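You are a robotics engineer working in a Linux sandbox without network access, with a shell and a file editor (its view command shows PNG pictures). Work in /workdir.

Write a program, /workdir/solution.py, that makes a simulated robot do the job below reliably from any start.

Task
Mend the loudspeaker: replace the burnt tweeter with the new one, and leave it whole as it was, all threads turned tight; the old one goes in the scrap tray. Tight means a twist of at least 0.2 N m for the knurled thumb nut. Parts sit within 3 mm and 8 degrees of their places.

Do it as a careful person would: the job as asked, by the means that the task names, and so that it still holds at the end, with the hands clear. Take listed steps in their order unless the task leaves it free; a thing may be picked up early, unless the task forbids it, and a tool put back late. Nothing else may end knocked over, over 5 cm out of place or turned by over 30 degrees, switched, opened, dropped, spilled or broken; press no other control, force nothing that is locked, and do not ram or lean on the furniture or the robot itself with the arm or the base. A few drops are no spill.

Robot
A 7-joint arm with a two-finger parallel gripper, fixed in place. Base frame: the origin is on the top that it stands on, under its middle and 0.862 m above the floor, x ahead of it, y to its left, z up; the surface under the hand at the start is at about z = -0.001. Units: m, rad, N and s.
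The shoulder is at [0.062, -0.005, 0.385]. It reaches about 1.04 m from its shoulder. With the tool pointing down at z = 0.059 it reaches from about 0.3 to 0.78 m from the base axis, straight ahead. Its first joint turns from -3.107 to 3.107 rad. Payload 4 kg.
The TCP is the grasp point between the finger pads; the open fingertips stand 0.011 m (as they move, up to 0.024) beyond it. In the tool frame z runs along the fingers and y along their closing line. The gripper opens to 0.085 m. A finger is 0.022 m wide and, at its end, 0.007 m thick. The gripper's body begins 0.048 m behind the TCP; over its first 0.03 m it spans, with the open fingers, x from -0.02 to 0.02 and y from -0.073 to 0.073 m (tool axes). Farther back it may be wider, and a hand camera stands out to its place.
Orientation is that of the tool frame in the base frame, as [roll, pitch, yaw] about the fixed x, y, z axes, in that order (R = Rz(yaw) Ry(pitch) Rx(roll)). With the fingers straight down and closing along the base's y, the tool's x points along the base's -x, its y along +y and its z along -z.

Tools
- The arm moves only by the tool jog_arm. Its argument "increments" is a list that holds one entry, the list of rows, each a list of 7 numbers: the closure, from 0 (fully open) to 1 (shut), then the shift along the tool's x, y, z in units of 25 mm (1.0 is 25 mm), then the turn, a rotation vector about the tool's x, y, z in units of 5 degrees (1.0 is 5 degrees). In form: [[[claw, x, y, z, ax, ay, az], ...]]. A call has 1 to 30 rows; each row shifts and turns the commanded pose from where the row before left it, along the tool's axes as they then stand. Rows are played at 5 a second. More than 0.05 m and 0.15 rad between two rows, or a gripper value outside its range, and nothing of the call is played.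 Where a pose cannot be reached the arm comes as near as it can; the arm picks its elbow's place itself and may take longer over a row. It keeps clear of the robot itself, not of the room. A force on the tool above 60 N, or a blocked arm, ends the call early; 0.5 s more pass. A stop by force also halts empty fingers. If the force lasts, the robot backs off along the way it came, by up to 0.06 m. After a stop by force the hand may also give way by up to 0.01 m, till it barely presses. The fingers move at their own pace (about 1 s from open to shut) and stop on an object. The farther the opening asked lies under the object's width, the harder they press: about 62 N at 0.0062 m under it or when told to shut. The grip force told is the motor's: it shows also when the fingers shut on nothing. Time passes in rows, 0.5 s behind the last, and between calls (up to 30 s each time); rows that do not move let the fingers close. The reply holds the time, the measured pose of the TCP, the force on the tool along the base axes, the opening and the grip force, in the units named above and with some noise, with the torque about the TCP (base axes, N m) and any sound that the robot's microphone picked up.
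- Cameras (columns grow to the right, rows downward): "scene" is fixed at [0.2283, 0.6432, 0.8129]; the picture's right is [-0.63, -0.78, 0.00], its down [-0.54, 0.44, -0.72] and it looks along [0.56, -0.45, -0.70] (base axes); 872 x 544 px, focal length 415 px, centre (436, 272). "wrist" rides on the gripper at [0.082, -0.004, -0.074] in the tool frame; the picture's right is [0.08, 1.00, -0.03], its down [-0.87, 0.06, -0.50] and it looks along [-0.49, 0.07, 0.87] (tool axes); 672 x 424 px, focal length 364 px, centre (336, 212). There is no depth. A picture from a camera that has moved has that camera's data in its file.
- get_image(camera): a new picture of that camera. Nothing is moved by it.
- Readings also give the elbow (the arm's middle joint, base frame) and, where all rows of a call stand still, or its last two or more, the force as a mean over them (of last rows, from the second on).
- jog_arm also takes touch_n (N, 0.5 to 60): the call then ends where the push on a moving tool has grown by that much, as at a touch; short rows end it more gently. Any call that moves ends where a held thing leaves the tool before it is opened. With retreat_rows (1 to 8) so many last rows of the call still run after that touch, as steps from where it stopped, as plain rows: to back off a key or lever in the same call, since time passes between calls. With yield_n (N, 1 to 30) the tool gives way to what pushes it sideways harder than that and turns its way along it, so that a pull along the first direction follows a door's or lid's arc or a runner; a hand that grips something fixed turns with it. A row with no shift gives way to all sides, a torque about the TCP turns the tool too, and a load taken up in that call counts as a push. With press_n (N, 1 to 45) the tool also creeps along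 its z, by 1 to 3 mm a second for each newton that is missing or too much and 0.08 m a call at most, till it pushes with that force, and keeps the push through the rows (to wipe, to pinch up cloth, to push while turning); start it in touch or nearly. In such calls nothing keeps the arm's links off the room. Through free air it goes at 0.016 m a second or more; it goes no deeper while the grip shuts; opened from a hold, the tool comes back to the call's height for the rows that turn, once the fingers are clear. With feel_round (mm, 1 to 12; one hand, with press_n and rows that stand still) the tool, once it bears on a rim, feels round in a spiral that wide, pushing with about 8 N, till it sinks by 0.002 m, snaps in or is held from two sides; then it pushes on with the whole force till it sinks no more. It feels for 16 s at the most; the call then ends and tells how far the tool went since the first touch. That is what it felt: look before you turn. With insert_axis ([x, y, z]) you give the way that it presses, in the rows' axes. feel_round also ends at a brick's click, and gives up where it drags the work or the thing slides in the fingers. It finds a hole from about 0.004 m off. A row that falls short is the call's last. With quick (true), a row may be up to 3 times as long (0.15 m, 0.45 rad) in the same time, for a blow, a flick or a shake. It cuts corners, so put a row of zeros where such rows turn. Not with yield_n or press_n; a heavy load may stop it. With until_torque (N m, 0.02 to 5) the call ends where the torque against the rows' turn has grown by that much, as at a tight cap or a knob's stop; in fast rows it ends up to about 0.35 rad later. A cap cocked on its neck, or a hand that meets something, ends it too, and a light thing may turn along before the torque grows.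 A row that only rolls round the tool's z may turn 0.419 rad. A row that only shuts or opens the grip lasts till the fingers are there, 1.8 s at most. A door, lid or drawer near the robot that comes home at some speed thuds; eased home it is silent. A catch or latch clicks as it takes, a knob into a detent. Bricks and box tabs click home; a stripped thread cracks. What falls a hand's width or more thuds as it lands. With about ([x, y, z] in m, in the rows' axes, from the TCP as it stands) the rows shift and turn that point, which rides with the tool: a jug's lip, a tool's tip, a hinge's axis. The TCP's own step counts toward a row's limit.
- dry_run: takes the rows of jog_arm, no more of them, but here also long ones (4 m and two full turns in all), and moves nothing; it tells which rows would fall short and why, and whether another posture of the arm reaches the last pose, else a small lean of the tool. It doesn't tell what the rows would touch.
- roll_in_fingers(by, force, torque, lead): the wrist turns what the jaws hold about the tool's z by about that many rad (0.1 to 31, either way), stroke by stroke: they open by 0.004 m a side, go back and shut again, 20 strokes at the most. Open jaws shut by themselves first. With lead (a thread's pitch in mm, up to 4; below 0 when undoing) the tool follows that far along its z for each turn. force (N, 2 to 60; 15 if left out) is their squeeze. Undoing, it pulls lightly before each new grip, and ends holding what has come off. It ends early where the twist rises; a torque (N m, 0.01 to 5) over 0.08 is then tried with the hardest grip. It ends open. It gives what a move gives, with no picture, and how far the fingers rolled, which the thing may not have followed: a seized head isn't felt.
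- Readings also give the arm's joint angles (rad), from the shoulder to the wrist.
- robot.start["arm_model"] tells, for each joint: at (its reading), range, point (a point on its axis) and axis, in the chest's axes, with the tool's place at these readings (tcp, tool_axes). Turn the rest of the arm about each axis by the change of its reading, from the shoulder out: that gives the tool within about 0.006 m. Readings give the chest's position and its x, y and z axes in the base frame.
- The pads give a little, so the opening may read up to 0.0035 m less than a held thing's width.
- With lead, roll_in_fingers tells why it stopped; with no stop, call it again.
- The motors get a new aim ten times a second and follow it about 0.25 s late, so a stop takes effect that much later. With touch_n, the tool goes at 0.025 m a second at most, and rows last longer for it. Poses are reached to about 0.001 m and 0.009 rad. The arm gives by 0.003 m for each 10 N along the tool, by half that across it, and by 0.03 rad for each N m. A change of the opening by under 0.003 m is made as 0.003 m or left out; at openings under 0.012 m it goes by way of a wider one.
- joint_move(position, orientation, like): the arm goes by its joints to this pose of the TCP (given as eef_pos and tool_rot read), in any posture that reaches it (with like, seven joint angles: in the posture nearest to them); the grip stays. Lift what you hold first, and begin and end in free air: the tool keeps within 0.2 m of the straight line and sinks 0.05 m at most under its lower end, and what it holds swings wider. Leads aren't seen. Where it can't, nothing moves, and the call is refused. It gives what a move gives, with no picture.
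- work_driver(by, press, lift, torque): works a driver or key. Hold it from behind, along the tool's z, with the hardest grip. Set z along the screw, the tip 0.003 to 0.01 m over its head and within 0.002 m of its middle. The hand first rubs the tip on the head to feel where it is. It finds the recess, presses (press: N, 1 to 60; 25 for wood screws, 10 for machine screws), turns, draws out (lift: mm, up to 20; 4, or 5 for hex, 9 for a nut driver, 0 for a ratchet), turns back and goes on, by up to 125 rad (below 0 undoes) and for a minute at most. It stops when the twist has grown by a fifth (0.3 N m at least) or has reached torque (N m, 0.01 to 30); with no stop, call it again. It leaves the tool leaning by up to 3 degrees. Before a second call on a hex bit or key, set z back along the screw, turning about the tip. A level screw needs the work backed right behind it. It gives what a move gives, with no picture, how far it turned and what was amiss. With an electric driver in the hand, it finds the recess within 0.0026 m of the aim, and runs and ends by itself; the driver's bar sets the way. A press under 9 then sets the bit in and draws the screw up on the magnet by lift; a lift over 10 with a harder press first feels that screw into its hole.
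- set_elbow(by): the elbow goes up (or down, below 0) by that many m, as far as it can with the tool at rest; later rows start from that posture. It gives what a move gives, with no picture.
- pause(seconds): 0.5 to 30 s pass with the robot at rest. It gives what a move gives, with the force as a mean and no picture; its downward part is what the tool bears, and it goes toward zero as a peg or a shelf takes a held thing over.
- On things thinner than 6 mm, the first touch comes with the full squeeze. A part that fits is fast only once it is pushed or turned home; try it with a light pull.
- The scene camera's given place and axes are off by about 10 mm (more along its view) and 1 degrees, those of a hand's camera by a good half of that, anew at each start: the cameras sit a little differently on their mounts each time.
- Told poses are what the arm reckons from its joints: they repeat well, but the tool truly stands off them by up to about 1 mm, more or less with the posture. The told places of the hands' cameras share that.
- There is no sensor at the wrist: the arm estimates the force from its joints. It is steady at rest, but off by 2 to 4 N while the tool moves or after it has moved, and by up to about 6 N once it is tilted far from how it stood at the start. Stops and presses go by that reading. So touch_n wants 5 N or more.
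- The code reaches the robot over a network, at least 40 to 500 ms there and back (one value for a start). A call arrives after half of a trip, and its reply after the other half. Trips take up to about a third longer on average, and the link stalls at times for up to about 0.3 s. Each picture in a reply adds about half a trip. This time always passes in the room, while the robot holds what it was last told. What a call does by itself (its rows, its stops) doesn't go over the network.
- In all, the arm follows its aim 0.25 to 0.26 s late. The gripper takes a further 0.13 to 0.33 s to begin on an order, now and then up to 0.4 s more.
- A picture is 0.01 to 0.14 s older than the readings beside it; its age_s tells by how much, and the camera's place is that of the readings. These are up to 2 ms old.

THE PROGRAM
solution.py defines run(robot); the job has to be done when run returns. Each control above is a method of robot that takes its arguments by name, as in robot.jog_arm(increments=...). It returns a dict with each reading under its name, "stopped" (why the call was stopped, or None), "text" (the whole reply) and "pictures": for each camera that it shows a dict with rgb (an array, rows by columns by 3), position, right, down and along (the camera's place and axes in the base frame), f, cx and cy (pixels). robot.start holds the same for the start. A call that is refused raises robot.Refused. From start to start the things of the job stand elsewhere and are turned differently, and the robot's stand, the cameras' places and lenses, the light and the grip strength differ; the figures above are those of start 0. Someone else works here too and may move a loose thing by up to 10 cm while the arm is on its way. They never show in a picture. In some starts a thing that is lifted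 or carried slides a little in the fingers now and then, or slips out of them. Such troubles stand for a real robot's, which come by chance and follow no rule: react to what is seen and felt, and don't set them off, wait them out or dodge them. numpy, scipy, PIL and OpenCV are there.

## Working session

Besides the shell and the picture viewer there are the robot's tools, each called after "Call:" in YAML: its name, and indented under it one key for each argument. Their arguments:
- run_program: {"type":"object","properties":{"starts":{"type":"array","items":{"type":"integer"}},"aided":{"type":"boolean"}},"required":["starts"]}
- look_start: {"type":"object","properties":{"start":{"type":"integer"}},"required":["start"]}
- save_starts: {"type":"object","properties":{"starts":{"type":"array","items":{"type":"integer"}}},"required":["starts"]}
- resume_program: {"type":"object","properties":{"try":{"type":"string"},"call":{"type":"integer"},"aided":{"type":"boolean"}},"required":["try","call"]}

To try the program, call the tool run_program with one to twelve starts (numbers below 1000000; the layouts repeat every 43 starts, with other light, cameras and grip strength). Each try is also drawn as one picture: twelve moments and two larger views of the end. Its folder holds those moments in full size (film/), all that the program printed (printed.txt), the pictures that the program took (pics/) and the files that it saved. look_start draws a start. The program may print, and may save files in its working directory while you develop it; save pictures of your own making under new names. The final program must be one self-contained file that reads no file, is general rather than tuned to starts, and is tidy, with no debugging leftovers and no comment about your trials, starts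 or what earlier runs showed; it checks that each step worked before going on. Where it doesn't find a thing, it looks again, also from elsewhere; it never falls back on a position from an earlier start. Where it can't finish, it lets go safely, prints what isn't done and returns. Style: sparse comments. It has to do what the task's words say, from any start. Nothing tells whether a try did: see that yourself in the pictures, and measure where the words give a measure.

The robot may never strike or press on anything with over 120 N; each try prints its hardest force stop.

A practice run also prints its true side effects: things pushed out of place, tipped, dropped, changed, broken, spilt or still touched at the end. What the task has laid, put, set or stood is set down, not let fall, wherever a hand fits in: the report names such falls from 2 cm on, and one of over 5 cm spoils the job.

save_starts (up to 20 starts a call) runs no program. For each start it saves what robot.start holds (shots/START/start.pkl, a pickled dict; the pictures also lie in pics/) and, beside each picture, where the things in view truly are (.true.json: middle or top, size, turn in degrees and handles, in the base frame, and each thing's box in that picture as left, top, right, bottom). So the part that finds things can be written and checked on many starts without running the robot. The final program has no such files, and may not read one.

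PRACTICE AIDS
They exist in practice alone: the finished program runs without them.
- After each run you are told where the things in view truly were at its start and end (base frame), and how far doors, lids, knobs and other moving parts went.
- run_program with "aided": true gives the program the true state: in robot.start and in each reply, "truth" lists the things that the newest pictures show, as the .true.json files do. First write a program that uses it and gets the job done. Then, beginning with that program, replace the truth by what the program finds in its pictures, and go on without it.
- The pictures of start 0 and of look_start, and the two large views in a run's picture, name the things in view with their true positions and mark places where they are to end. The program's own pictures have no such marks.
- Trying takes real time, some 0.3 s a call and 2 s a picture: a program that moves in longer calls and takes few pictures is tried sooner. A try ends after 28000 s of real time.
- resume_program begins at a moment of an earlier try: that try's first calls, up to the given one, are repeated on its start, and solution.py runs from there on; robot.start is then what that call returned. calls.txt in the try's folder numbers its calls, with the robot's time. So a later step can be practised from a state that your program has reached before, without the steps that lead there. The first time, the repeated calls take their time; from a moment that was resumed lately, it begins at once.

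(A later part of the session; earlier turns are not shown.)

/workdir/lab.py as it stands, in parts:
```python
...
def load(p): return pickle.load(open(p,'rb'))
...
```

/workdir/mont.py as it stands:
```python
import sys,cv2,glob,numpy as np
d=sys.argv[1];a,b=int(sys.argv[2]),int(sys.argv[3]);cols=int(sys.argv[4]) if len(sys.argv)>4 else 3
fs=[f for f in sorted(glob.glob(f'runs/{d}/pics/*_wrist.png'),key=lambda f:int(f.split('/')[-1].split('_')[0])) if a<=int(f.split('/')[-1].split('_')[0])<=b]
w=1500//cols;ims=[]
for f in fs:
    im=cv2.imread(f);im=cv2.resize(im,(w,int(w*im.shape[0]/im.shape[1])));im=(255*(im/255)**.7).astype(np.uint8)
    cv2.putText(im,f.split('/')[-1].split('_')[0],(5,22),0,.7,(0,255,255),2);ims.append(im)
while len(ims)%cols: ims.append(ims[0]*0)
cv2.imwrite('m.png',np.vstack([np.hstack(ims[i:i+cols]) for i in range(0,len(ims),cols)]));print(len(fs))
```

View /workdir/m.png

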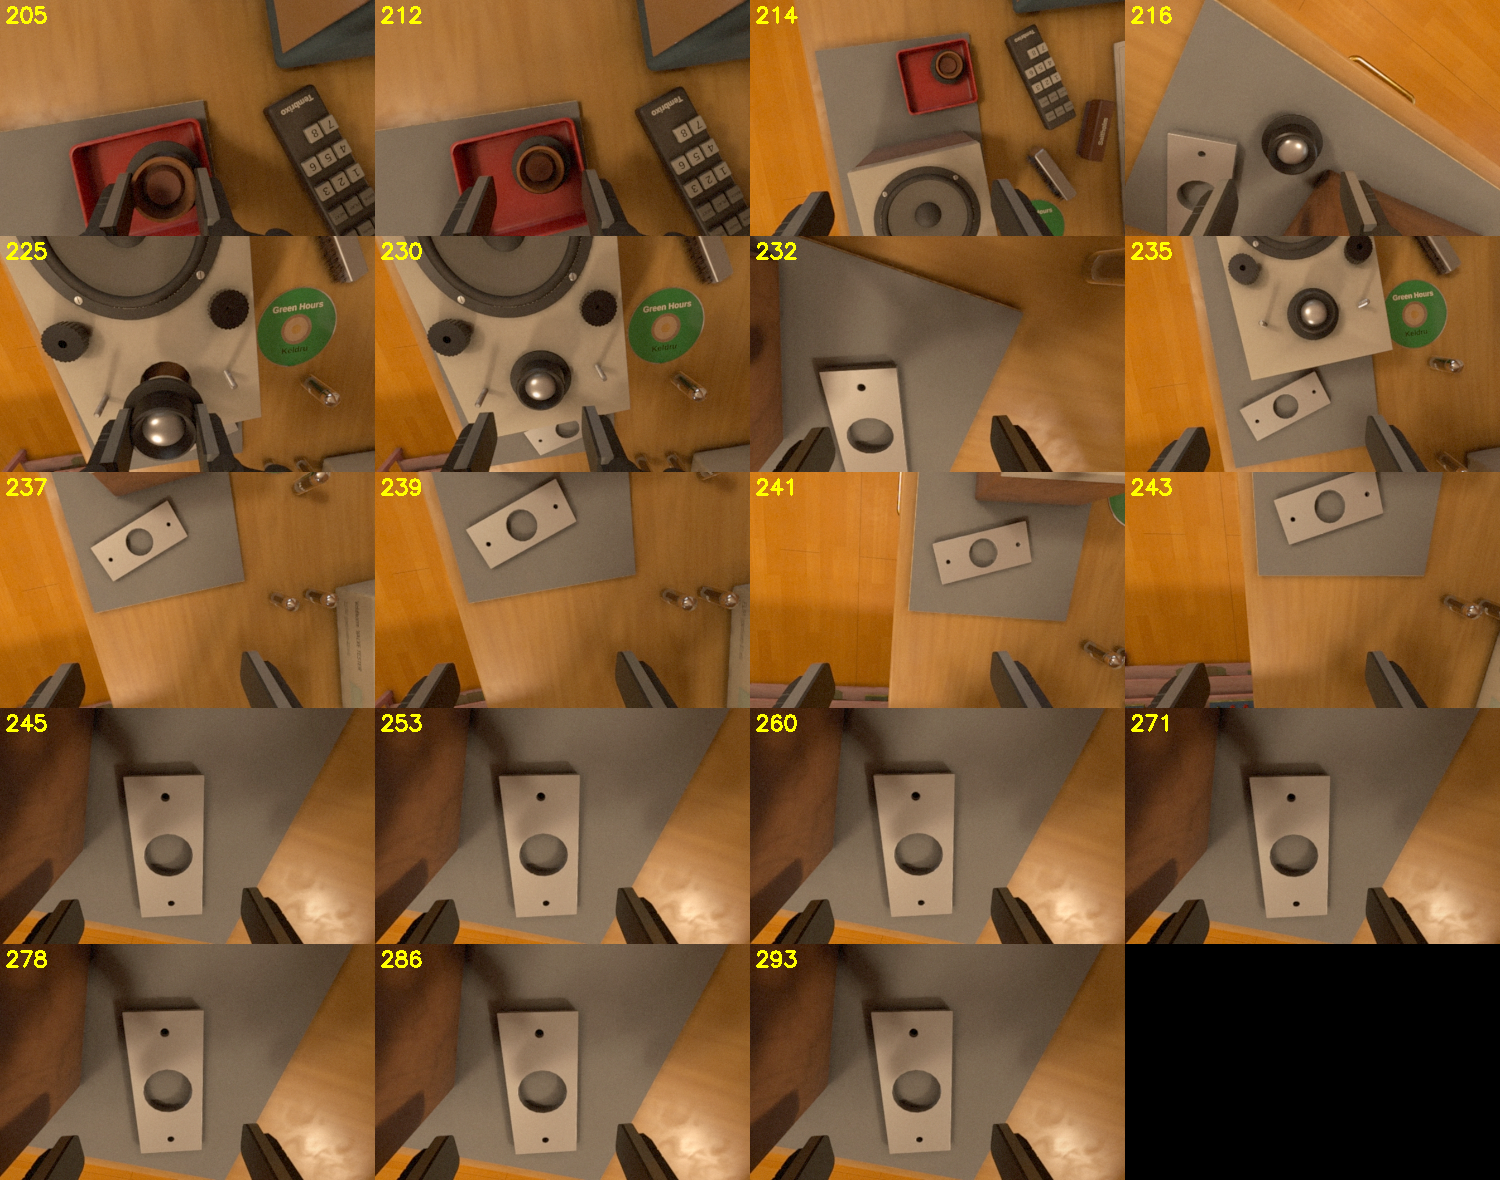

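```bash
cd /workdir && cat src/*.py dbg.py > solution.py && python3 -c "import solution" && cat lg.py
```

```text
import sys,re,glob
d=sorted(glob.glob('runs/*'))[-1] if sys.argv[1]=='-' else glob.glob(f'runs/{sys.argv[1]}')[0]
a,b=(int(sys.argv[2]),int(sys.argv[3])) if len(sys.argv)>2 else (0,9999)
seen=set();n=0
for l in open(d+'/log.txt'):
    l=l.strip();m=re.match(r'(\d+) ',l)
    if m: n=int(m[1])
    if ' PIC' in l:
        it=l.split('PIC')[1].strip().split(' | ');l=f'{n} PIC '+'|'.join(i for i in it if i not in seen);seen=set(it)
    l=re.sub(r'j3/7 \S+ \S+|jog_ |the force on the tool.*','',l).replace(', ',',');l=re.sub(r'(?<![0-9])0\.','.',l)
    if a<=n<=b and not re.match('chest|elbow|joint|clock|eef|tool_|ft_|wrist_|gripper|mean',l): print(l[:230])
```

Call:
run_program:
  starts: [101,104,108,109]
  aided: true

```text
start 101: the program ran to its end; ended at 1048 s after 677 calls; force stops 0; side effects: none; picture: runs/026_start101/film.png
truly, at the start (base frame, m): bookshelf loudspeaker cabinet middle [0.601, -0.088, 0.064], turned -180.0 degrees; new tweeter middle [0.354, -0.054, 0.017], turned 115.0 degrees; tweeter clamp bracket middle [0.531, -0.089, 0.113], turned -180.0 degrees; knurled thumb nut middle [0.531, -0.039, 0.123], turned -180.0 degrees; knurled thumb nut middle [0.532, -0.139, 0.123], turned -180.0 degrees; burnt tweeter middle [0.531, -0.089, 0.109], turned -180.0 degrees; scrap tray top [0.825, -0.124, 0.004], turned 101.0 degrees; power valve middle [0.345, -0.217, 0.023], turned -65.0 degrees; power valve middle [0.3, -0.239, 0.023], turned -152.0 degrees; loudspeaker leaflet middle [0.587, -0.501, 0.145], turned 174.0 degrees; power valve middle [0.256, -0.184, 0.023], turned -72.0 degrees; compact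 disc middle [0.456, -0.278, -0.009], turned -53.0 degrees
truly, at the end (base frame, m): bookshelf loudspeaker cabinet middle [0.602, -0.088, 0.064], turned -180.0 degrees; new tweeter middle [0.532, -0.089, 0.109], turned 160.0 degrees; tweeter clamp bracket middle [0.532, -0.089, 0.113], turned 180.0 degrees; knurled thumb nut middle [0.533, -0.038, 0.123], turned -111.0 degrees; knurled thumb nut middle [0.533, -0.138, 0.123], turned -63.0 degrees; burnt tweeter middle [0.826, -0.125, 0.021], turned -180.0 degrees; scrap tray top [0.827, -0.124, 0.004], turned 101.0 degrees; repair board middle [0.617, -0.059, -0.005], turned 175.0 degrees; power valve middle [0.345, -0.217, 0.023], turned -65.0 degrees; carbon record brush middle [0.611, -0.259, 0.01], turned -17.0 degrees; compact disc middle [0.456, -0.278, -0.009], turned -53.0 degrees; power valve middle [0.3, -0.239, 0.023], turned -152.0 degrees; power valve middle [0.256, -0.184, 0.023], turned -72.0 degrees; remote stop key middle [0.702, -0.313, 0.01], slid to -0.0 (shut 0.0, open 0.002); remote next key middle [0.731, -0.306, 0.01], slid to -0.0 (shut 0.0, open 0.002); scrap tray middle [0.827, -0.124, 0.012], turned 101.0 degrees
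truly, parts that move: remote stop key slides from 0 (shut) to 2 (open) mm: -0 at the start, -0 to -0 on the way, -0 at the end; remote next key slides from 0 (shut) to 2 (open) mm: -0 at the start, -0 to -0 on the way, -0 at the end; remote track three key slides from 0 (shut) to 2 (open) mm: -0 at the start, -0 to -0 on the way, -0 at the end; remote pause key slides from 0 (shut) to 2 (open) mm: -0 at the start, -0 to -0 on the way, -0 at the end; remote track six key slides from 0 (shut) to 2 (open) mm: -0 at the start, -0 to -0 on the way, -0 at the end; remote play key slides from 0 (shut) to 2 (open) mm: -0 at the start, -0 to -0 on the way, -0 at the end; work bench middle drawer slides from 0 (shut) to 377 (open) mm: 0 at the start, 0 to 0 on the way, 0 at the end; valve tester test key slides from 0 (shut) to 2 (open) mm: -0 at the start, -0 to -0 on the way, -0 at the end
The new tweeter is fitted, the thumb nuts are tight, and the burnt tweeter is in the tray.

start 104: the program ran to its end; ended at 951 s after 692 calls; force stops 0; side effects: none; picture: runs/026_start104/film.png
truly, at the start (base frame, m): bookshelf loudspeaker cabinet middle [0.665, -0.028, 0.065], turned -174.0 degrees; new tweeter middle [0.496, 0.042, 0.019], turned -40.0 degrees; tweeter clamp bracket middle [0.6, -0.035, 0.112], turned -174.0 degrees; knurled thumb nut middle [0.595, 0.012, 0.124], turned -59.0 degrees; knurled thumb nut middle [0.605, -0.081, 0.124], turned 29.0 degrees; burnt tweeter middle [0.6, -0.035, 0.109], turned -174.0 degrees; scrap tray top [0.869, -0.057, 0.006], turned 6.0 degrees; power valve middle [0.52, -0.225, 0.024], turned -137.0 degrees; repair board middle [0.663, -0.008, -0.002], turned -178.0 degrees; compact disc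 middle [0.597, -0.203, -0.006], turned -88.0 degrees; power valve middle [0.364, -0.177, 0.024], turned -114.0 degrees; power valve middle [0.36, -0.233, 0.024], turned -136.0 degrees; carbon record brush middle [0.695, -0.225, 0.006], turned 32.0 degrees
truly, at the end (base frame, m): bookshelf loudspeaker cabinet middle [0.664, -0.026, 0.065], turned -175.0 degrees; new tweeter middle [0.599, -0.031, 0.108], turned -174.0 degrees; tweeter clamp bracket middle [0.599, -0.032, 0.112], turned -176.0 degrees; knurled thumb nut middle [0.596, 0.015, 0.122], turned -117.0 degrees; knurled thumb nut middle [0.604, -0.078, 0.122], turned -11.0 degrees; burnt tweeter middle [0.882, -0.074, 0.023], turned -140.0 degrees; scrap tray top [0.869, -0.057, 0.006], turned 6.0 degrees; repair board middle [0.663, -0.008, -0.002], turned -178.0 degrees; power valve middle [0.52, -0.225, 0.024], turned -137.0 degrees; power valve middle [0.364, -0.177, 0.024], turned -114.0 degrees; compact disc middle [0.597, -0.203, -0.006], turned -88.0 degrees; power valve middle [0.36, -0.233, 0.024], turned -136.0 degrees; carbon record brush middle [0.695, -0.225, 0.006], turned 32.0 degrees; scrap tray middle [0.869, -0.057, 0.014], turned 6.0 degrees
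truly, parts that move: remote stop key slides from 0 (shut) to 2 (open) mm: -0 at the start, -0 to -0 on the way, -0 at the end; remote next key slides from 0 (shut) to 2 (open) mm: -0 at the start, -0 to -0 on the way, -0 at the end; remote track three key slides from 0 (shut) to 2 (open) mm: -0 at the start, -0 to -0 on the way, -0 at the end; remote track six key slides from 0 (shut) to 2 (open) mm: -0 at the start, -0 to -0 on the way, -0 at the end; remote pause key slides from 0 (shut) to 2 (open) mm: -0 at the start, -0 to -0 on the way, -0 at the end; record washer suction lips slides from 0 (shut) to 3 (open) mm: -0 at the start, -0 to -0 on the way, -0 at the end; valve tester test key slides from 0 (shut) to 2 (open) mm: -0 at the start, -0 to -0 on the way, -0 at the end; valve tester power switch turns from 0 (shut) to 36 (open) degrees: -0 at the start, -0 to -0 on the way, -0 at the end
The new tweeter is fitted, the thumb nuts are tight, and the burnt tweeter is in the tray.

start 108: the program ran to its end; ended at 1253 s after 768 calls; force stops 0; side effects: none; picture: runs/026_start108/film.png
truly, at the start (base frame, m): bookshelf loudspeaker cabinet middle [0.667, 0.171, 0.062], turned -161.0 degrees; new tweeter middle [0.405, 0.135, 0.019], turned 94.0 degrees; tweeter clamp bracket middle [0.61, 0.151, 0.107], turned -161.0 degrees; knurled thumb nut middle [0.596, 0.192, 0.117], turned -1.0 degrees; knurled thumb nut middle [0.625, 0.11, 0.116], turned -161.0 degrees; burnt tweeter middle [0.61, 0.151, 0.103], turned -161.0 degrees; scrap tray top [0.888, 0.219, 0.007], turned 63.0 degrees; valve tester test key middle [0.318, -0.179, 0.067], slid to -0.0 (shut 0.0, open 0.002); valve tester middle [0.337, -0.218, 0.061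], turned -166.0 degrees; valve tester cord middle [0.558, -0.308, 0.012]; power valve middle [0.423, -0.075, 0.024], turned -66.0 degrees; power valve middle [0.472, -0.063, 0.024], turned -79.0 degrees; valve tester plug middle [0.664, -0.405, 0.043], turned -166.0 degrees; surface cleaner bottle middle [0.21, -0.482, 0.092], turned 104.0 degrees; power valve middle [0.555, -0.012, 0.024], turned -68.0 degrees; compact disc middle [0.611, -0.037, -0.005], turned -117.0 degrees
truly, at the end (base frame, m): bookshelf loudspeaker cabinet middle [0.661, 0.162, 0.062], turned -165.0 degrees; new tweeter middle [0.603, 0.146, 0.103], turned 81.0 degrees; tweeter clamp bracket middle [0.602, 0.147, 0.106], turned -165.0 degrees; knurled thumb nut middle [0.592, 0.188, 0.116], turned -96.0 degrees; knurled thumb nut middle [0.615, 0.104, 0.116], turned 148.0 degrees; burnt tweeter middle [0.889, 0.219, 0.023], turned -105.0 degrees; scrap tray top [0.888, 0.218, 0.007], turned 63.0 degrees; repair board middle [0.662, 0.199, -0.001], turned -165.0 degrees; power valve middle [0.555, -0.012, 0.024], turned -68.0 degrees; compact disc middle [0.611, -0.037, -0.005], turned -117.0 degrees; power valve middle [0.472, -0.063, 0.024], turned -79.0 degrees; carbon record brush middle [0.753, 0.023, 0.009], turned -40.0 degrees; power valve middle [0.423, -0.075, 0.024], turned -66.0 degrees; work bench middle drawer middle [0.615, 0.103, -0.126], slid to 0.0 (shut 0.0, open 0.338); velvet record pad middle [0.774, -0.072, 0.011], turned 18.0 degrees; scrap tray middle [0.888, 0.218, 0.014], turned 63.0 degrees
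truly, parts that move: valve tester test key slides from 0 (shut) to 2 (open) mm: -0 at the start, -0 to -0 on the way, -0 at the end; work bench middle drawer slides from 0 (shut) to 338 (open) mm: 0 at the start, 0 to 0 on the way, 0 at the end; remote stop key slides from 0 (shut) to 2 (open) mm: -0 at the start, -0 to -0 on the way, -0 at the end; remote pause key slides from 0 (shut) to 2 (open) mm: -0 at the start, -0 to -0 on the way, -0 at the end; remote next key slides from 0 (shut) to 2 (open) mm: -0 at the start, -0 to -0 on the way, -0 at the end; remote track three key slides from 0 (shut) to 2 (open) mm: -0 at the start, -0 to -0 on the way, -0 at the end; remote play key slides from 0 (shut) to 2 (open) mm: -0 at the start, -0 to -0 on the way, -0 at the end; work bench right drawer slides from 0 (shut) to 338 (open) mm: 0 at the start, 0 to 0 on the way, 0 at the end
Stopped: the loudspeaker does not look whole. Not done: the last check.

start 109: the program ran to its end; ended at 641 s after 426 calls; force stops 0; side effects: none; picture: runs/026_start109/film.png
truly, at the start (base frame, m): bookshelf loudspeaker cabinet middle [0.153, 0.524, 0.072], turned 66.0 degrees; new tweeter middle [0.201, 0.802, 0.024], turned -61.0 degrees; tweeter clamp bracket middle [0.183, 0.589, 0.123], turned 66.0 degrees; knurled thumb nut middle [0.229, 0.568, 0.135], turned 123.0 degrees; knurled thumb nut middle [0.136, 0.61, 0.134], turned 66.0 degrees; burnt tweeter middle [0.183, 0.589, 0.119], turned 66.0 degrees; scrap tray top [0.039, 0.315, 0.01], turned 88.0 degrees; carbon record brush middle [-0.065, 0.47, 0.017], turned -81.0 degrees; remote track three key middle [-0.112, 0.375, 0.017], slid to -0.0 (shut 0.0, open 0.002); loudspeaker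 leaflet middle [-0.287, 0.581, 0.154], turned 75.0 degrees; remote track six key middle [-0.11, 0.348, 0.017], slid to -0.0 (shut 0.0, open 0.002); velvet record pad middle [-0.167, 0.507, 0.017], turned -132.0 degrees; remote control middle [-0.129, 0.365, 0.006], turned 5.0 degrees; scrap tray middle [0.039, 0.315, 0.019], turned 88.0 degrees; compact disc middle [-0.07, 0.628, -0.003], turned 137.0 degrees; repair board middle [0.162, 0.515, 0.001], turned 75.0 degrees
truly, at the end (base frame, m): bookshelf loudspeaker cabinet middle [0.154, 0.523, 0.072], turned 65.0 degrees; new tweeter middle [0.201, 0.802, 0.024], turned -61.0 degrees; tweeter clamp bracket middle [0.184, 0.588, 0.123], turned 66.0 degrees; knurled thumb nut middle [0.214, 0.514, 0.123], turned 67.0 degrees; knurled thumb nut middle [0.137, 0.609, 0.139], turned -9.0 degrees; burnt tweeter middle [0.184, 0.588, 0.119], turned 66.0 degrees; scrap tray top [0.039, 0.315, 0.01], turned 88.0 degrees; repair board middle [0.162, 0.515, 0.001], turned 75.0 degrees; compact disc middle [-0.07, 0.628, -0.003], turned 137.0 degrees; power valve middle [-0.02, 0.79, 0.03], turned -156.0 degrees; carbon record brush middle [-0.065, 0.47, 0.017], turned -81.0 degrees; power valve middle [-0.011, 0.841, 0.03], turned 170.0 degrees; power valve middle [0.078, 0.887, 0.03], turned 161.0 degrees; remote stop key middle [-0.117, 0.429, 0.017], slid to -0.0 (shut 0.0, open 0.002); scrap tray middle [0.039, 0.315, 0.019], turned 88.0 degrees; velvet record pad middle [-0.167, 0.507, 0.017], turned -132.0 degrees
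truly, parts that move: remote track three key slides from 0 (shut) to 2 (open) mm: -0 at the start, -0 to -0 on the way, -0 at the end; remote track six key slides from 0 (shut) to 2 (open) mm: -0 at the start, -0 to -0 on the way, -0 at the end; remote stop key slides from 0 (shut) to 2 (open) mm: -0 at the start, -0 to -0 on the way, -0 at the end; remote next key slides from 0 (shut) to 2 (open) mm: -0 at the start, -0 to -0 on the way, -0 at the end; remote pause key slides from 0 (shut) to 2 (open) mm: -0 at the start, -0 to -0 on the way, -0 at the end; remote play key slides from 0 (shut) to 2 (open) mm: -0 at the start, -0 to -0 on the way, -0 at the end; remote open key slides from 0 (shut) to 2 (open) mm: -0 at the start, -0 to -0 on the way, -0 at the end; valve tester test key slides from 0 (shut) to 2 (open) mm: -0 at the start, -0 to -0 on the way, -0 at the end
Stopped: the thumb nut could not be lined up. Not done: taking the second thumb nut off, taking the bracket off, putting the burnt tweeter in the tray, fitting the new tweeter, fitting the bracket, fitting the first thumb nut, fitting the second thumb nut, tightening the thumb nuts, the last check.
```

```bash
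cd /workdir && python3 sm.py 026; python3 lg.py 026_start109 0 9999 | grep -n "STEP\|TROUBLE" | head -30
```

```text
== 101 1048s 677c F89 j1.3/2.1 [end] put 0.6 0.5 -1.1 0.4 0.1 -1.2 0.4 0.3 | pull 2.7 3.0 | tw 0:35/-0 1:35/-1 0:39/8 1:39/31 0:40/46 1:40/55 0:41/60
    180:new tq0.72; 223:cabinq0.71; 257:reach; 309:reach; 348:reach; 387:reach; 426:reach; 465:reach; 504:reach; 569:reach; 640:reach; 670:reach
== 104 950s 692c F41 j1.5/2.1 [end] put -0.5 0.2 -0.0 1.2 9.0 -0.4 -0.6 -0.2 0.1 | pull 3.4 3.6 | tw 1:30/1 0:35/6 1:35/16 0:36/38 1:36/46 0:38/40 1:38/42
    190:feelX; 191:new tweeter did not go down into place; 194:SLID -0.0094 0.0009; 267:reach; 317:reach
== 108 1252s 768c F66 j1.5/2.0 [end] put -1.5 0.0 1.3 0.2 0.5 -0.7 -0.9 0.3 0.7 | pull 2.8 0.0 3.0 | tw 1:35/6 0:39/-4 1:39/8 0:43/44 1:41/36 0:43/D 1:41/45
    84:thumb nut is not where it was set down; 282:reach; 333:reach; 645:reach; 704:reach; 726:reach; 756:reach; 762:cabinq0.63
== 109 641s 426c F81 j1.2/2.0 [taking the second thumb n] put -0.7 | pull 2.8 0.0 3.4 | tw
    141:cabinq0.05; 145:SLID 0.0027 0.0009; 147:cabinq0.2; 153:cabinq0.15; 159:cabinq0.0; 163:thumb nut could not be lined up; 166:cabinq0.05; 172:cabinq0.3; 178:cabinq0.2; 184:cabinq0.2; 188:thumb nut could not be lined up; 191:cabinq0.0; 197:cabinq0.15; 203:cabinq0.25; 209:cabinq0.2; 213:thumb nut could not be lined up; 227:cabinq0.2; 233:cabinq0.1; 239:cabinq0.05; 245:cabinq0.2; 249:thumb nut could not be lined up; 252:cabinq0.05; 258:cabinq0.1; 264:cabinq0.1; 270:cabinq0.1; 274:thumb nut could not be lined up; 277:cabinq0.1; 283:cabinq0.1; 289:cabinq0.1; 295:cabinq0.1; 299:thumb nut could not be lined up; 313:cabinq0.1; 319:cabinq0.1; 325:cabinq0.2; 331:cabinq0.15; 335:thumb nut could not be
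1:STEP finding the loudspeaker
20:STEP finding the new tweeter
34:STEP finding the scrap tray
41:STEP taking the first thumb nut off
104:STEP taking the second thumb nut off
210:TROUBLE the thumb nut could not be lined up
256:TROUBLE the thumb nut could not be lined up
302:TROUBLE the thumb nut could not be lined up
361:TROUBLE the thumb nut could not be lined up
407:TROUBLE the thumb nut could not be lined up
453:TROUBLE the thumb nut could not be lined up
512:TROUBLE the thumb nut could not be lined up
558:TROUBLE the thumb nut could not be lined up
604:TROUBLE the thumb nut could not be lined up
```

```bash
cd /workdir && python3 lg.py 026_start109 132 154; echo; python3 lg.py 026_start108 755 770; echo; python3 lg.py 026_start104 176 200; cat lab.py; python3 - <<'E'
import pickle,cv2,numpy as np
ims=[]
for d,n in (('026_start109',141),('026_start109',143),('026_start109',145),('026_start108',758),('026_start108',760),('026_start108',762)):
    try: p=pickle.load(open(f'runs/{d}/p{n:03d}.pkl','rb'))
    except Exception as e: print(e);continue
    ims.append(cv2.resize(p['pictures']['wrist']['rgb'][...,::-1],(560,353)))
while len(ims)%3: ims.append(ims[0]*0)
cv2.imwrite('m.png',np.vstack([np.hstack(ims[i:i+3]) for i in range(0,len(ims),3)]))
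E
```

```text
132 281.2 1  [.1374,.6084,.1575] F [.3,-.3,1.2] Tz .11 w .0343 .1 
133 286.1 13  [.137,.6091,.1578] F [.3,-.7,1.0] Tz .01 w .0343 .1 
134 287.5 1  [.1369,.6089,.1577] F [-.14,-1.1,1.41] Tz .05 w .0268 80.5 
135 292.3 13  [.1369,.609,.1579] F [-.1,-1.0,1.8] Tz -.11 w .0268 80.7 
136 293.4 2  [.1373,.6084,.1615] F [.2,-.9,1.0] Tz -.1 w .0268 80.5 
137 294.4 2  [.1372,.6084,.1613] F [.21,-.91,.92] Tz -.11 w .0268 81.1 
pull 0 .0034
138 295.2 1  [.1371,.6086,.1579] F [.5,.1,1.3] Tz -.04 w .0268 80.4 
139 297.2 7 touch=12 [.1368,.6088,.1841] F [-1.3,.0,.8] Tz .13 w .0268 80.4 
140 302.0 21  [.1093,.5615,.1739] F [-.1,.4,.3] Tz .1 w .0268 80.9 
141 PIC tweet [.183,.588,.123] 66 0|knurl [.109,.562,.155] -51 1|burnt [.183,.588,.119] 66 0
inhand thumb nut [-.098,-.214,1.228] [-.3,1.051,.009] .91 .93 ERR .3 -.5 -.6 tilt 1
track cabinet moved [-1.2,5.2,.] -2.42 q .05 ERR -3.8 6.0 .1 yaw -3.0
142 304.4 7  [.1749,.486,.3231] F [-.1,-1.1,-.1] Tz .0 w .0268 81.0 
143 PIC knurl [.176,.492,.305] -57 17
inhand thumb nut [-.039,-.161,1.147] [-.3,1.4,.] 1.00 1.00 ERR .0 -.3 -.6 tilt 17
144 306.3 4  [.2007,.5474,.2228] F [.4,-.1,1.2] Tz .32 w .0268 80.1 
145 PIC knurl [.202,.553,.205] -58 17
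inhand thumb nut [.1,-.5,1.9] [-.4,1.4,.] .84 .96 ERR -.1 .2 -.8 tilt 17
SLID .0027 .0009
track cabinet moved [-1.3,1.1,.] .75 q 1.00 ERR .8 -.7 .1 yaw -.6
146 308.3 5  [.1092,.5606,.1706] F [.2,-1.3,.6] Tz .2 w .0268 80.6 
147 PIC knurl [.109,.561,.152] -52 0
inhand thumb nut [-.699,-.338,-1.067] [-.2,1.5,.] .89 .91 ERR .3 .5 1.7
track cabinet moved [-3.4,1.2,.] 1.64 q .20 ERR -.8 -.3 .1 yaw 1.0
148 310.6 7  [.1759,.486,.3224] F [.3,-1.1,1.3] Tz -.07 w .0268 80.4 
149 PIC knurl [.177,.492,.304] -56 17
inhand thumb nut [-.5,-.342,-1.016] [-.314,1.184,.011] .98 .98 ERR -.0 -.3 2.5 tilt 17
150 312.5 4  [.202,.5475,.2226] F [.6,.1,.9] Tz .04 w .0268 80.4 
151 PIC knurl [.203,.553,.205] -59 17
inhand thumb nut [-.9,-.5,-1.4] [-.4,1.7,.] .96 .96 ERR .3 .2 1.7 tilt 17
track cabinet moved [-2.,1.2,-.] .7 q 1.00 ERR .8 -.6 .1 yaw -.6
152 314.5 5  [.1093,.5606,.1713] F [-.7,-1.4,1.3] Tz .15 w .0268 80.5 
153 PIC knurl [.109,.561,.152] -52 0
inhand thumb nut [-1.1,-.2,-1.6] [-.323,1.037,.011] .91 .95 ERR .3 .5 2.4
track cabinet moved [-3.5,.9,.] 1.71 q .15 ERR -.8 -.5 .1 yaw 1.1
154 316.8 7  [.1759,.4865,.3236] F [.6,-.1,.9] Tz .21 w .0268 80.6 

755 1232.1 5  [.6161,.1031,.1672] F [.8,.0,-.5] Tz -.23 w .03 .0 
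756 1233.9 set_  by=.3 [.6156,.1022,.1676] F [.9,.8,-.8] Tz -.16 w .03 .0   {'out of reach,approached as far as the arm can': 'row 1'}
STEP the last check
757 1235.7 5  [.5416,.1565,.1938] F [.2,-.6,-1.6] Tz -.03 w .0852 .1 
758 PIC scrap [.888,.218,.007] 63 |scrap [.888,.218,.014] 63 0
track cabinet moved [-.8,1.7,.] -1.09 q .99 ERR -.5 -.7 -1.6 yaw -.0
dome [153.5,120.6,83.3] [111.9,92.1,63.] [29.2,21.1,11.]
759 1239.2 11  [.5618,.1198,.2014] F [-.8,.7,-.3] Tz -.07 w .0852 .1 
760 PIC scrap [.888,.218,.007] 63
track cabinet moved [.828,-.511,.001] -.08 q .79 ERR .3 -1.3 -1.6 yaw -.1
dome [149.8,114.9,76.1] [107.8,87.8,61.] [34.6,25.2,14.5]
761 1244.2 19  [.6005,.1804,.2064] F [.4,-.9,-3.1] Tz -.2 w .0852 .1 
762 PIC scrap [.888,.218,.007] 63 |scrap [.888,.218,.014] 63 0
track cabinet moved [-.298,1.086,.001] .27 q .63 ERR -.1 .0 -1.6 yaw .1
763 1247.8 11  [.5964,.1822,.2932] F [-.1,-.1,-2.1] Tz -.2 w .0852 .0 
764 PIC 
765 1250.1 4  [.5433,.1576,.1942] F [.6,.8,-2.2] Tz -.13 w .0852 .1 
766 PIC 
track cabinet moved [-2.2,-.5,.] .87 q .91 ERR -.4 -.6 -1.6 yaw -.1
767 1251.5 1  [.5434,.1578,.1942] F [.55,.8,-2.2] Tz -.13 w .0852 .0 
768 1252.5 1  [.5434,.1578,.1942] F [.54,.81,-2.17] Tz -.13 w .0852 .1 

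176 PIC 
tray .9489 11 [.869,-.058,.002] [49.9,56.2] ERR .3 -.7 -.2 yaw .3
STEP fitting the new tweeter
grip new tweeter .0425 lean .0
177 352.7 21  [.4957,.0419,.0892] F [-1.3,-.9,.7] Tz .01 w .0593 .1 
178 PIC 
track new tweeter moved [-.263,-.529,-.] .0 q .88 ERR .1 -.3 -.0
179 354.0 1  [.4958,.0418,.0893] F [-1.24,-1.01,.68] Tz .01 w .0503 .0 
180 355.7 6 touch=12 [.4957,.0415,.0682] F [1.1,-2.3,1.6] Tz -.05 w .0503 .0 
181 358.7 12 touch=8 [.4956,.0404,.0446] F [.3,.4,1.5] Tz .01 w .0503 .0 
182 360.5 1  [.4958,.0405,.0448] F [.23,.81,1.64] Tz -.01 w .0355 38.8 
183 362.5 7 touch=12 [.4954,.0408,.0704] F [.6,.6,-4.1] Tz -.08 w .0355 38.5 
184 367.5 22  [.5984,-.0344,.1672] F [.9,-.4,-.3] Tz -.06 w .0355 38.4 
185 PIC new t [.599,-.035,.139] -172 0
inhand new tweeter [-.2,.4,-2.9] [-.2,-3.5,-.] .82 .85 ERR .2 .5 2.4
track cabinet moved [.194,-.049,.] .2 q .97 ERR -.4 .9 -.4 yaw -.1
186 369.2 4 touch=12 [.5986,-.0346,.1541] F [-.1,-.1,-.2] Tz .12 w .0355 38.5 
RESYNC [-.5,-.8,-.2]
187 369.9 1  [.5992,-.034,.1545] F [-.7,-.1,-.9] Tz .03 w .0355 38.8 
188 372.2 14 touch=5 [.5991,-.0338,.1442] F [-1.9,-1.7,1.0] Tz .12 w .0355 38.9  stopped in row 9: 
189 373.6 9 touch=10 [.5999,-.034,.144] F [-2.4,-.1,2.6] Tz .04 w .0355 38.2  stopped in row 5: 
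190 390.8 3 press=8 feel_=3 [.5992,-.0308,.1441] F [-.54,-1.18,7.11] Tz -.02 w .0355 38.4   {'the tool went since the first touch': [-.001,.003,.0]}
191 391.9 5 touch=3 [.5991,-.031,.1441] F [2.1,-1.8,1.1] Tz -.03 w .0355 38.8  stopped in row 3: 
put new tweeter [-.,2.8,9.]
TROUBLE the new tweeter did not go down into place
192 393.4 5  [.5988,-.0305,.1904] F [.9,.2,-2.0] Tz -.12 w .0355 38.8 
193 394.4 2  [.5988,-.0341,.1668] F [.4,.1,-.1] Tz .02 w .0355 38.7 
194 PIC books [.665,-.026,.065] -175 0|new t [.6,-.034,.131] -173 1|knurl [.646,.025,.112] -136 0|knurl [.654,-.08,.112] -53 0
inhand new tweeter [-.7,.5,-10.1] [-.026,.616,.] .37 .84 ERR -.5 -.1 10.0 tilt 1
SLID -.0094 .0009
195 395.7 2  [.5984,-.0339,.1763] F [-.2,-.2,-3.6] Tz -.15 w .0355 38.8 
196 PIC new t [.599,-.034,.141] -173 1
inhand new tweeter [-.923,.334,-.936] [-.15,.71,.003] .85 .85 ERR .1 .1 .0 tilt 1
track cabinet moved [.3,2.6,.] -.59 q .98 ERR -.0 .9 -.4 yaw .3
197 397.4 4 touch=12 [.5995,-.0313,.1639] F [1.2,.9,1.1] Tz .02 w .0355 38.5 
198 400.6 14 touch=5 [.6002,-.0312,.1442] F [1.1,-.5,1.4] Tz -.04 w .0355 38.4  stopped in row 13: 
put new tweeter [.82,-.116,-.373]
199 401.8 1  [.5994,-.0319,.1444] F [1.25,-.47,1.83] Tz .0 w .0499 .0 
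200 403.3 5  [.599,-.0308,.1895] F [-1.7,.7,-1.4] Tz -.19 w .0499 .1 
import pickle,json,glob,sys
for f in sorted(glob.glob('/workdir/src/*.py')): exec(open(f).read())
np.set_printoptions(precision=4,suppress=True,linewidth=200)
from mont import mont
def load(p): return pickle.load(open(p,'rb'))
def toolof(st): return Pose(st['eef_pos'],Rotation.from_euler('xyz',st['tool_rot']).as_matrix())
def crop(v,c,half,edges=None,zoom=5,gamma=.55):
    u=v.project(np.array(c));x0,y0=int(u[0]-half),int(u[1]-half)
    im=(255*(v.rgb/255)**gamma).astype(np.uint8)[...,::-1]
    M=np.array([[zoom,0,-x0*zoom],[0,zoom,-y0*zoom]],float)
    im=cv2.warpAffine(im,M,(int(2*half*zoom),)*2,flags=cv2.INTER_CUBIC)
    if edges is not None:
        ok=shows(edges,np.sum(unit(v.camera.p-edges[:,:3])*edges[:,3:6],1))
        for p in v.project(edges[ok,:3]): cv2.circle(im,(int(round((p[0]-x0)*zoom)),int(round((p[1]-y0)*zoom))),1,(0,255,0),-1)
    return im
def pic(run,n):
    d=load(f'runs/{run}/p{n:03d}.pkl');j=d['job'];v=View(d['pictures']['wrist'],Pose(*j['mount']))
    v.tool=toolof(d['state']);v.width=d['state']['gripper_width']
    for piece in fingers(v.width): v.hide(v.tool(piece))
    v.d=d;v.job=j;v.scale=j['scale'];return v
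def tr(v,k): return [t for t in v.d['truth'] if k in t['name']]
LOG=[]
def log(*a): LOG.append(a)
def err(*a): return ''
def bench(v):
    b=Repair.__new__(Repair);class_=type('H',(),{});b.hand=class_();b.hand.tool=v.tool;b.hand.width=v.width
    j=v.job;b.scale=j['scale'];b.board=j['board'];b.clear=j['clear']
    b.cabinet = Part("cabinet", BAFFLE, (120, 75), 0, -110, 0, middle=68)
    b.studs = [stud(STUD),stud(-STUD)];b.nuts = [thumb_nut(), thumb_nut()];b.bracket = clamp_bracket()
    b.old, b.new = burnt_tweeter(), new_tweeter();b.tray = Part("scrap tray", None, j['tray'], 0, 0, 25)
    b.things = [b.cabinet, *b.studs, *b.nuts, b.bracket, b.old, b.new, b.tray]
    for t,p in zip(b.things,j['poses']): t.pose=p and Pose(*p)
    b.held=b.things[j['held']] if j['held'] else None;b.grip=j['grip'] and Pose(*j['grip']);b.seen_grip=Pose(*j['seen']) if j.get('seen') else b.grip;b.board_colour=j['colour']
    return b
exec("def show_bare"+open("/workdir/dbg.py").read().split("def show_bare")[1].split("def STEPS")[0])
def full(run,n):
    v=pic(run,n);b=bench(v);b.hand=Hand(type('R',(),{'start':load(f'runs/{run}/start.pkl')}));b.hand.note(v.d['state']);b.hand.aim=b.hand.tool;return v,b
```

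View /workdir/m.png

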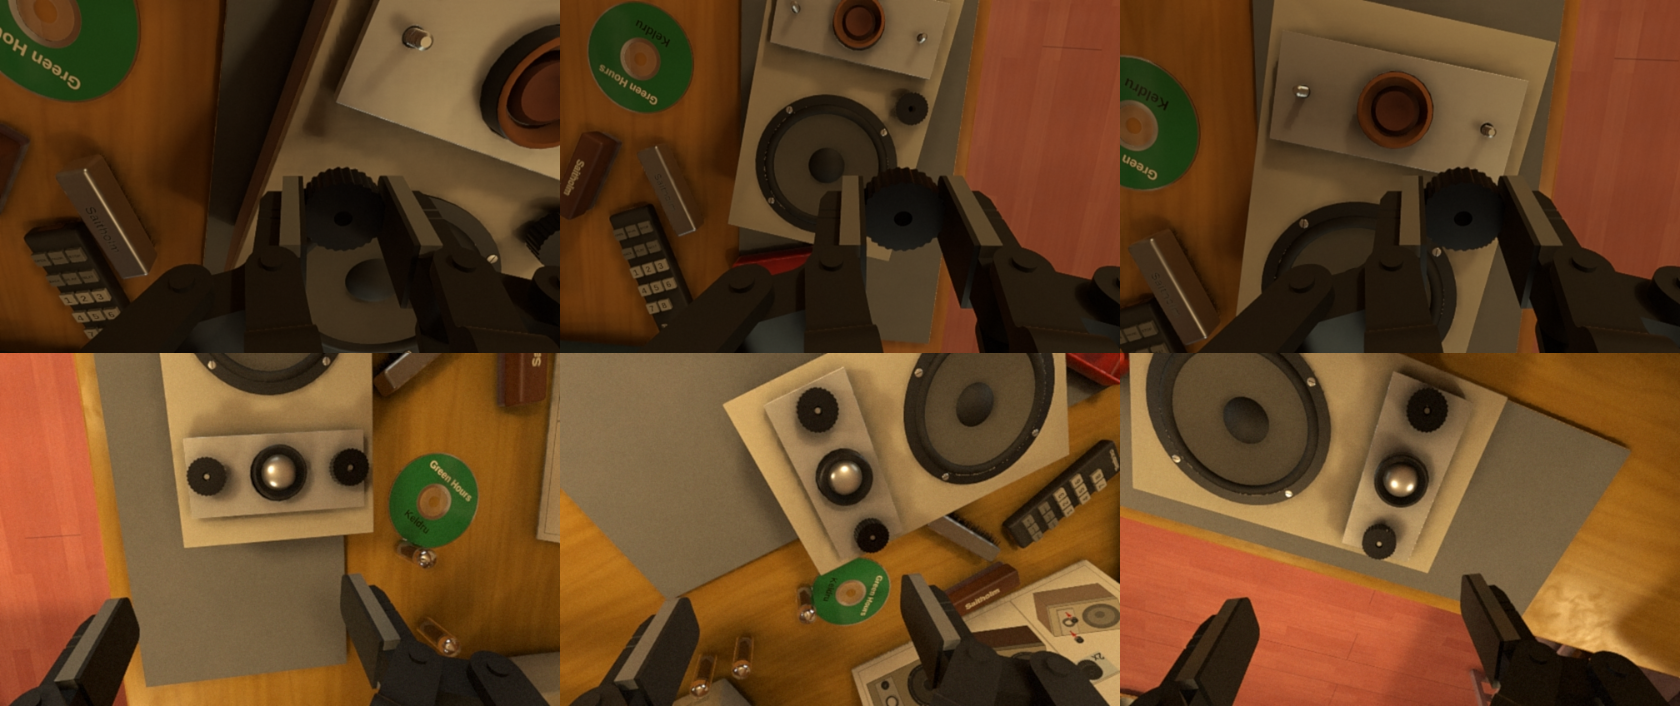

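```bash
cd /workdir && mv mont.py mt.py && cat > mont.py <<'E'
import cv2,numpy as np
def mont(ims,cols=3,out='m.png'):
    ims=list(ims)
    while len(ims)%cols: ims.append(ims[0]*0)
    cv2.imwrite(out,np.vstack([np.hstack(ims[i:i+cols]) for i in range(0,len(ims),cols)]))
E
awk 'NR>1{printf "%s:%.1f%s ",$1,$2-t,($4=="get_image"?"P\n":"")} {t=$2}' runs/025_start104/calls.txt | sed -n 30,52p; for n in 245 253 260 271 278 286 293; do cat runs/025_start104/pics/${n}_wrist.json | cut -c1-200; echo; done; grep -n "def follow_cabinet" -A22 src/f_bench.py; grep -n "def put(" -A30 src/g_job.py
```

```text
 163:1.4 164:1.8 165:0.8 166:3.1 167:1.6 168:1.9 169:3.3 170:0.1P
 171:1.6 172:0.7 173:3.7 174:1.1 175:1.6 176:0.0P
 177:2.1 178:0.0P
 179:5.0 180:0.0P
 181:1.2 182:1.8 183:0.7 184:3.0 185:1.4 186:1.9 187:5.2 188:0.1P
 189:1.6 190:3.3 191:1.3 192:1.6 193:0.0P
 194:3.6 195:0.1P
 196:3.4 197:0.1P
 198:1.6 199:0.1P
 200:7.5 201:0.1P
 202:1.8 203:0.0P
 204:1.7 205:0.0P
 206:4.1 207:0.1P
 208:1.2 209:1.3 210:1.2 211:1.2 212:2.9 213:1.7 214:0.0P
 215:1.3 216:1.2 217:1.2 218:1.2 219:2.9 220:1.7 221:0.1P
 222:1.2 223:1.2 224:1.2 225:1.6 226:2.9 227:1.7 228:0.8 229:2.9 230:1.7 231:0.0P
 232:1.3 233:1.2 234:1.3 235:1.5 236:3.0 237:1.7 238:0.0P
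 239:1.6 240:1.3 241:1.3 242:1.0 243:2.9 244:1.7 245:0.1P
 246:1.4 247:1.3 248:1.4 249:1.1 250:3.0 251:1.6 252:0.1P
 253:1.2 254:1.3 255:5.7 256:1.9 257:1.9 258:2.6 259:0.0P
 260:1.6 261:0.7 262:3.7 263:1.2 264:1.5 265:0.1P
 266:3.3 267:0.1P
 268:1.6 269:1.7 270:0.8 271:3.2 272:1.3 273:2.0 274:2.5 275:0.1P
{"position": [0.5057, -0.065, 0.1456], "right": [-0.9349, -0.3503, 0.0558], "down": [-0.3063, 0.8764, 0.3714], "along": [-0.179, 0.3302, -0.9268], "f": 365.7, "cx": 336.0, "cy": 212.0, "age_s": 0.046}

{"position": [0.5059, -0.064, 0.1458], "right": [-0.9329, -0.3556, 0.0563], "down": [-0.3117, 0.876, 0.3681], "along": [-0.1803, 0.3258, -0.9281], "f": 365.7, "cx": 336.0, "cy": 212.0, "age_s": 0.023}

{"position": [0.5058, -0.0641, 0.1454], "right": [-0.9337, -0.3537, 0.0556], "down": [-0.3094, 0.8754, 0.3715], "along": [-0.1801, 0.3297, -0.9268], "f": 365.7, "cx": 336.0, "cy": 212.0, "age_s": 0.04

{"position": [0.5068, -0.0646, 0.1456], "right": [-0.933, -0.3551, 0.0584], "down": [-0.3106, 0.8765, 0.368], "along": [-0.1819, 0.3253, -0.928], "f": 365.7, "cx": 336.0, "cy": 212.0, "age_s": 0.036}

{"position": [0.506, -0.0648, 0.1449], "right": [-0.9348, -0.35, 0.0605], "down": [-0.3038, 0.8763, 0.3739], "along": [-0.1839, 0.3312, -0.9255], "f": 365.7, "cx": 336.0, "cy": 212.0, "age_s": 0.038}

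{"position": [0.5058, -0.065, 0.1448], "right": [-0.9347, -0.3503, 0.0606], "down": [-0.3047, 0.8773, 0.371], "along": [-0.1831, 0.3283, -0.9267], "f": 365.7, "cx": 336.0, "cy": 212.0, "age_s": 0.029}

{"position": [0.5058, -0.0654, 0.1442], "right": [-0.9333, -0.3536, 0.0624], "down": [-0.3064, 0.8747, 0.3756], "along": [-0.1874, 0.3314, -0.9247], "f": 365.7, "cx": 336.0, "cy": 212.0, "age_s": 0.02

190:    def follow_cabinet(self, view):
191-        """Updates the cabinet's pose; True if it had to be looked for anew."""
192-        pose = self.track(view, self.cabinet, self.cabinet.pose)
193-        if pose:
194-            self.move_cabinet(pose)
195-            return False
196-        for twist in (0, 1.2, -1.2):
197-            middle = self.on_cabinet(68, 0, 0).p
198-            _, rough, _ = spot_cabinets(self.look(middle, 0.3, twist), middle, 0.22, self.scale[:1], 4)[0]
199-            pose = self.track(self.look(rough.p, 0.2, twist), self.cabinet, rough)
200-            if pose:
201-                self.move_cabinet(pose)
202-                return True
203-        raise Lost("the loudspeaker was lost from sight")
204-
205-    def turned_along(self, index):
206-        """Whether the cabinet has turned with the nut on this stud."""
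207-        post = self.studs[index]
208-        turns = [rot_z(yaw) @ post.pose.R for yaw in np.arange(-0.42, 0.2, 0.02)]
209-        spread = [0.0002, 0.0002, 0.0005, 1e-6, 1e-6, 0.03]
210-        pose, agreement = self.best_fit([self.snap()], post, turns, post.pose.p, spread)
211-        turned = agreement > 0.4 and abs(wrap(pose.yaw - post.pose.yaw)) > 0.04
212-        log('along', (pose.p - post.pose.p) * 1000, np.degrees(wrap(pose.yaw - post.pose.yaw)).round(2), 'q %.2f' % agreement, err(self, self.cabinet, pose * post.pose.inv() * self.cabinet.pose))
113:    def put(self, target, rim):
114-        """Sets the held part down at target(), which lies by so many mm under a rim that it has to pass."""
115-        hand, part = self.hand, self.held
116-        fitted = self.cabinet.beside(target().p, self.scale) < 0
117-        for _ in range(4):
118-            grip = self.grip
119-            turn = self.stance(part, target(), grip)[1]
120-            self.travel((target() * turn * grip).moved(max(0.032, 0.018 + rim / 1000) * UP))
121-            view = self.snap()
122-            if self.grip is grip and not (fitted and self.follow_cabinet(view)):
123-                break
124-        else:
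125-            raise Trouble(f"the {part.name} could not be lined up")
126-        tool = target() * turn * grip
127-        leeway = max(0.003, rim / 3000) if fitted and rim else max(0.005, rim / 1500)
128-        hand.ease(tool.moved((rim * self.scale[2] + 0.006) * UP))
129-        if not self.creep(tool.moved(-0.007 * UP), 0.007 + leeway, 5) and fitted and rim and self.holding(part):
130-            hand.feel_round()
131-        log('put', part.name, (hand.tool.p - tool.p) * 1000)
132-        if hand.tool.p[2] - tool.p[2] > leeway or not self.holding(part):
133-            raise Trouble(f"the {part.name} did not go down into place")
134-        part.pose = Pose([*(hand.tool * grip.inv()).p[:2], target().p[2]], target().R)
135-
136-    def let_go(self):
137-        hand, part = self.hand, self.held
138-        hand.jaws(self.opening(part))
139-        self.held = None
140-        hand.go(hand.aim.moved(0.045 * UP), step=0.01)
141-        pose = self.track(self.snap(), part, part.pose)
142-        if not pose or norm((pose.p - part.pose.p)[:2]) > 0.004:
143-            raise Trouble(f"the {part.name} is not where it was set down")
```

```bash
cd /workdir && awk 'NR>1{printf "%s:%.1f%s ",$1,$2-t,($4=="get_image"?"P\n":"")} {t=$2}' runs/025_start101/calls.txt | sed -n 20,46p | cut -c1-200;  python3 mt.py 025_start101 170 217 4
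```

```text
 86:1.6 87:1.5 88:3.1 89:1.7 90:0.9 91:0.2P
 92:3.9 93:1.3 94:0.9 95:4.5 96:1.5 97:4.6 98:1.3 99:0.9 100:4.7 101:1.6 102:4.6 103:1.3 104:0.9 105:4.5 106:1.7 107:4.4 108:1.3 109:0.9 110:4.6 111:1.7 112:4.5 113:1.3 114:0.8 115:4.6 116:1.7 117:4.5
 134:2.3 135:1.9 136:1.3 137:1.7 138:0.2P
 139:2.4 140:0.2P
 141:3.2 142:0.1P
 143:4.0 144:0.2P
 145:1.6 146:1.9 147:3.2 148:2.6 149:2.1 150:2.7 151:1.5 152:0.9 153:1.6 154:0.2P
 155:3.2 156:0.2P
 157:4.5 158:0.2P
 159:3.2 160:0.2P
 161:1.7 162:0.2P
 163:8.7 164:0.2P
 165:2.0 166:0.2P
 167:1.8 168:0.1P
 169:2.9 170:0.2P
 171:1.6 172:1.9 173:3.2 174:1.5 175:1.3 176:4.1 177:1.8 178:0.2P
 179:3.2 180:0.2P
 181:5.5 182:0.2P
 183:1.4 184:1.9 185:0.9 186:3.3 187:2.1 188:2.1 189:3.1 190:0.1P
 191:2.3 192:0.8 193:2.0 194:1.3 195:1.7 196:0.1P
 197:4.1 198:0.1P
 199:4.3 200:0.1P
 201:1.6 202:1.9 203:3.1 204:1.7 205:2.1 206:3.4 207:0.2P
 208:1.8 209:0.9 210:4.1 211:1.3 212:1.6 213:0.2P
 214:2.3 215:0.1P
 216:4.4 217:0.2P
 218:1.2 219:1.8 220:0.9 221:3.1 222:1.9 223:2.1 224:3.3 225:0.2P
14
```

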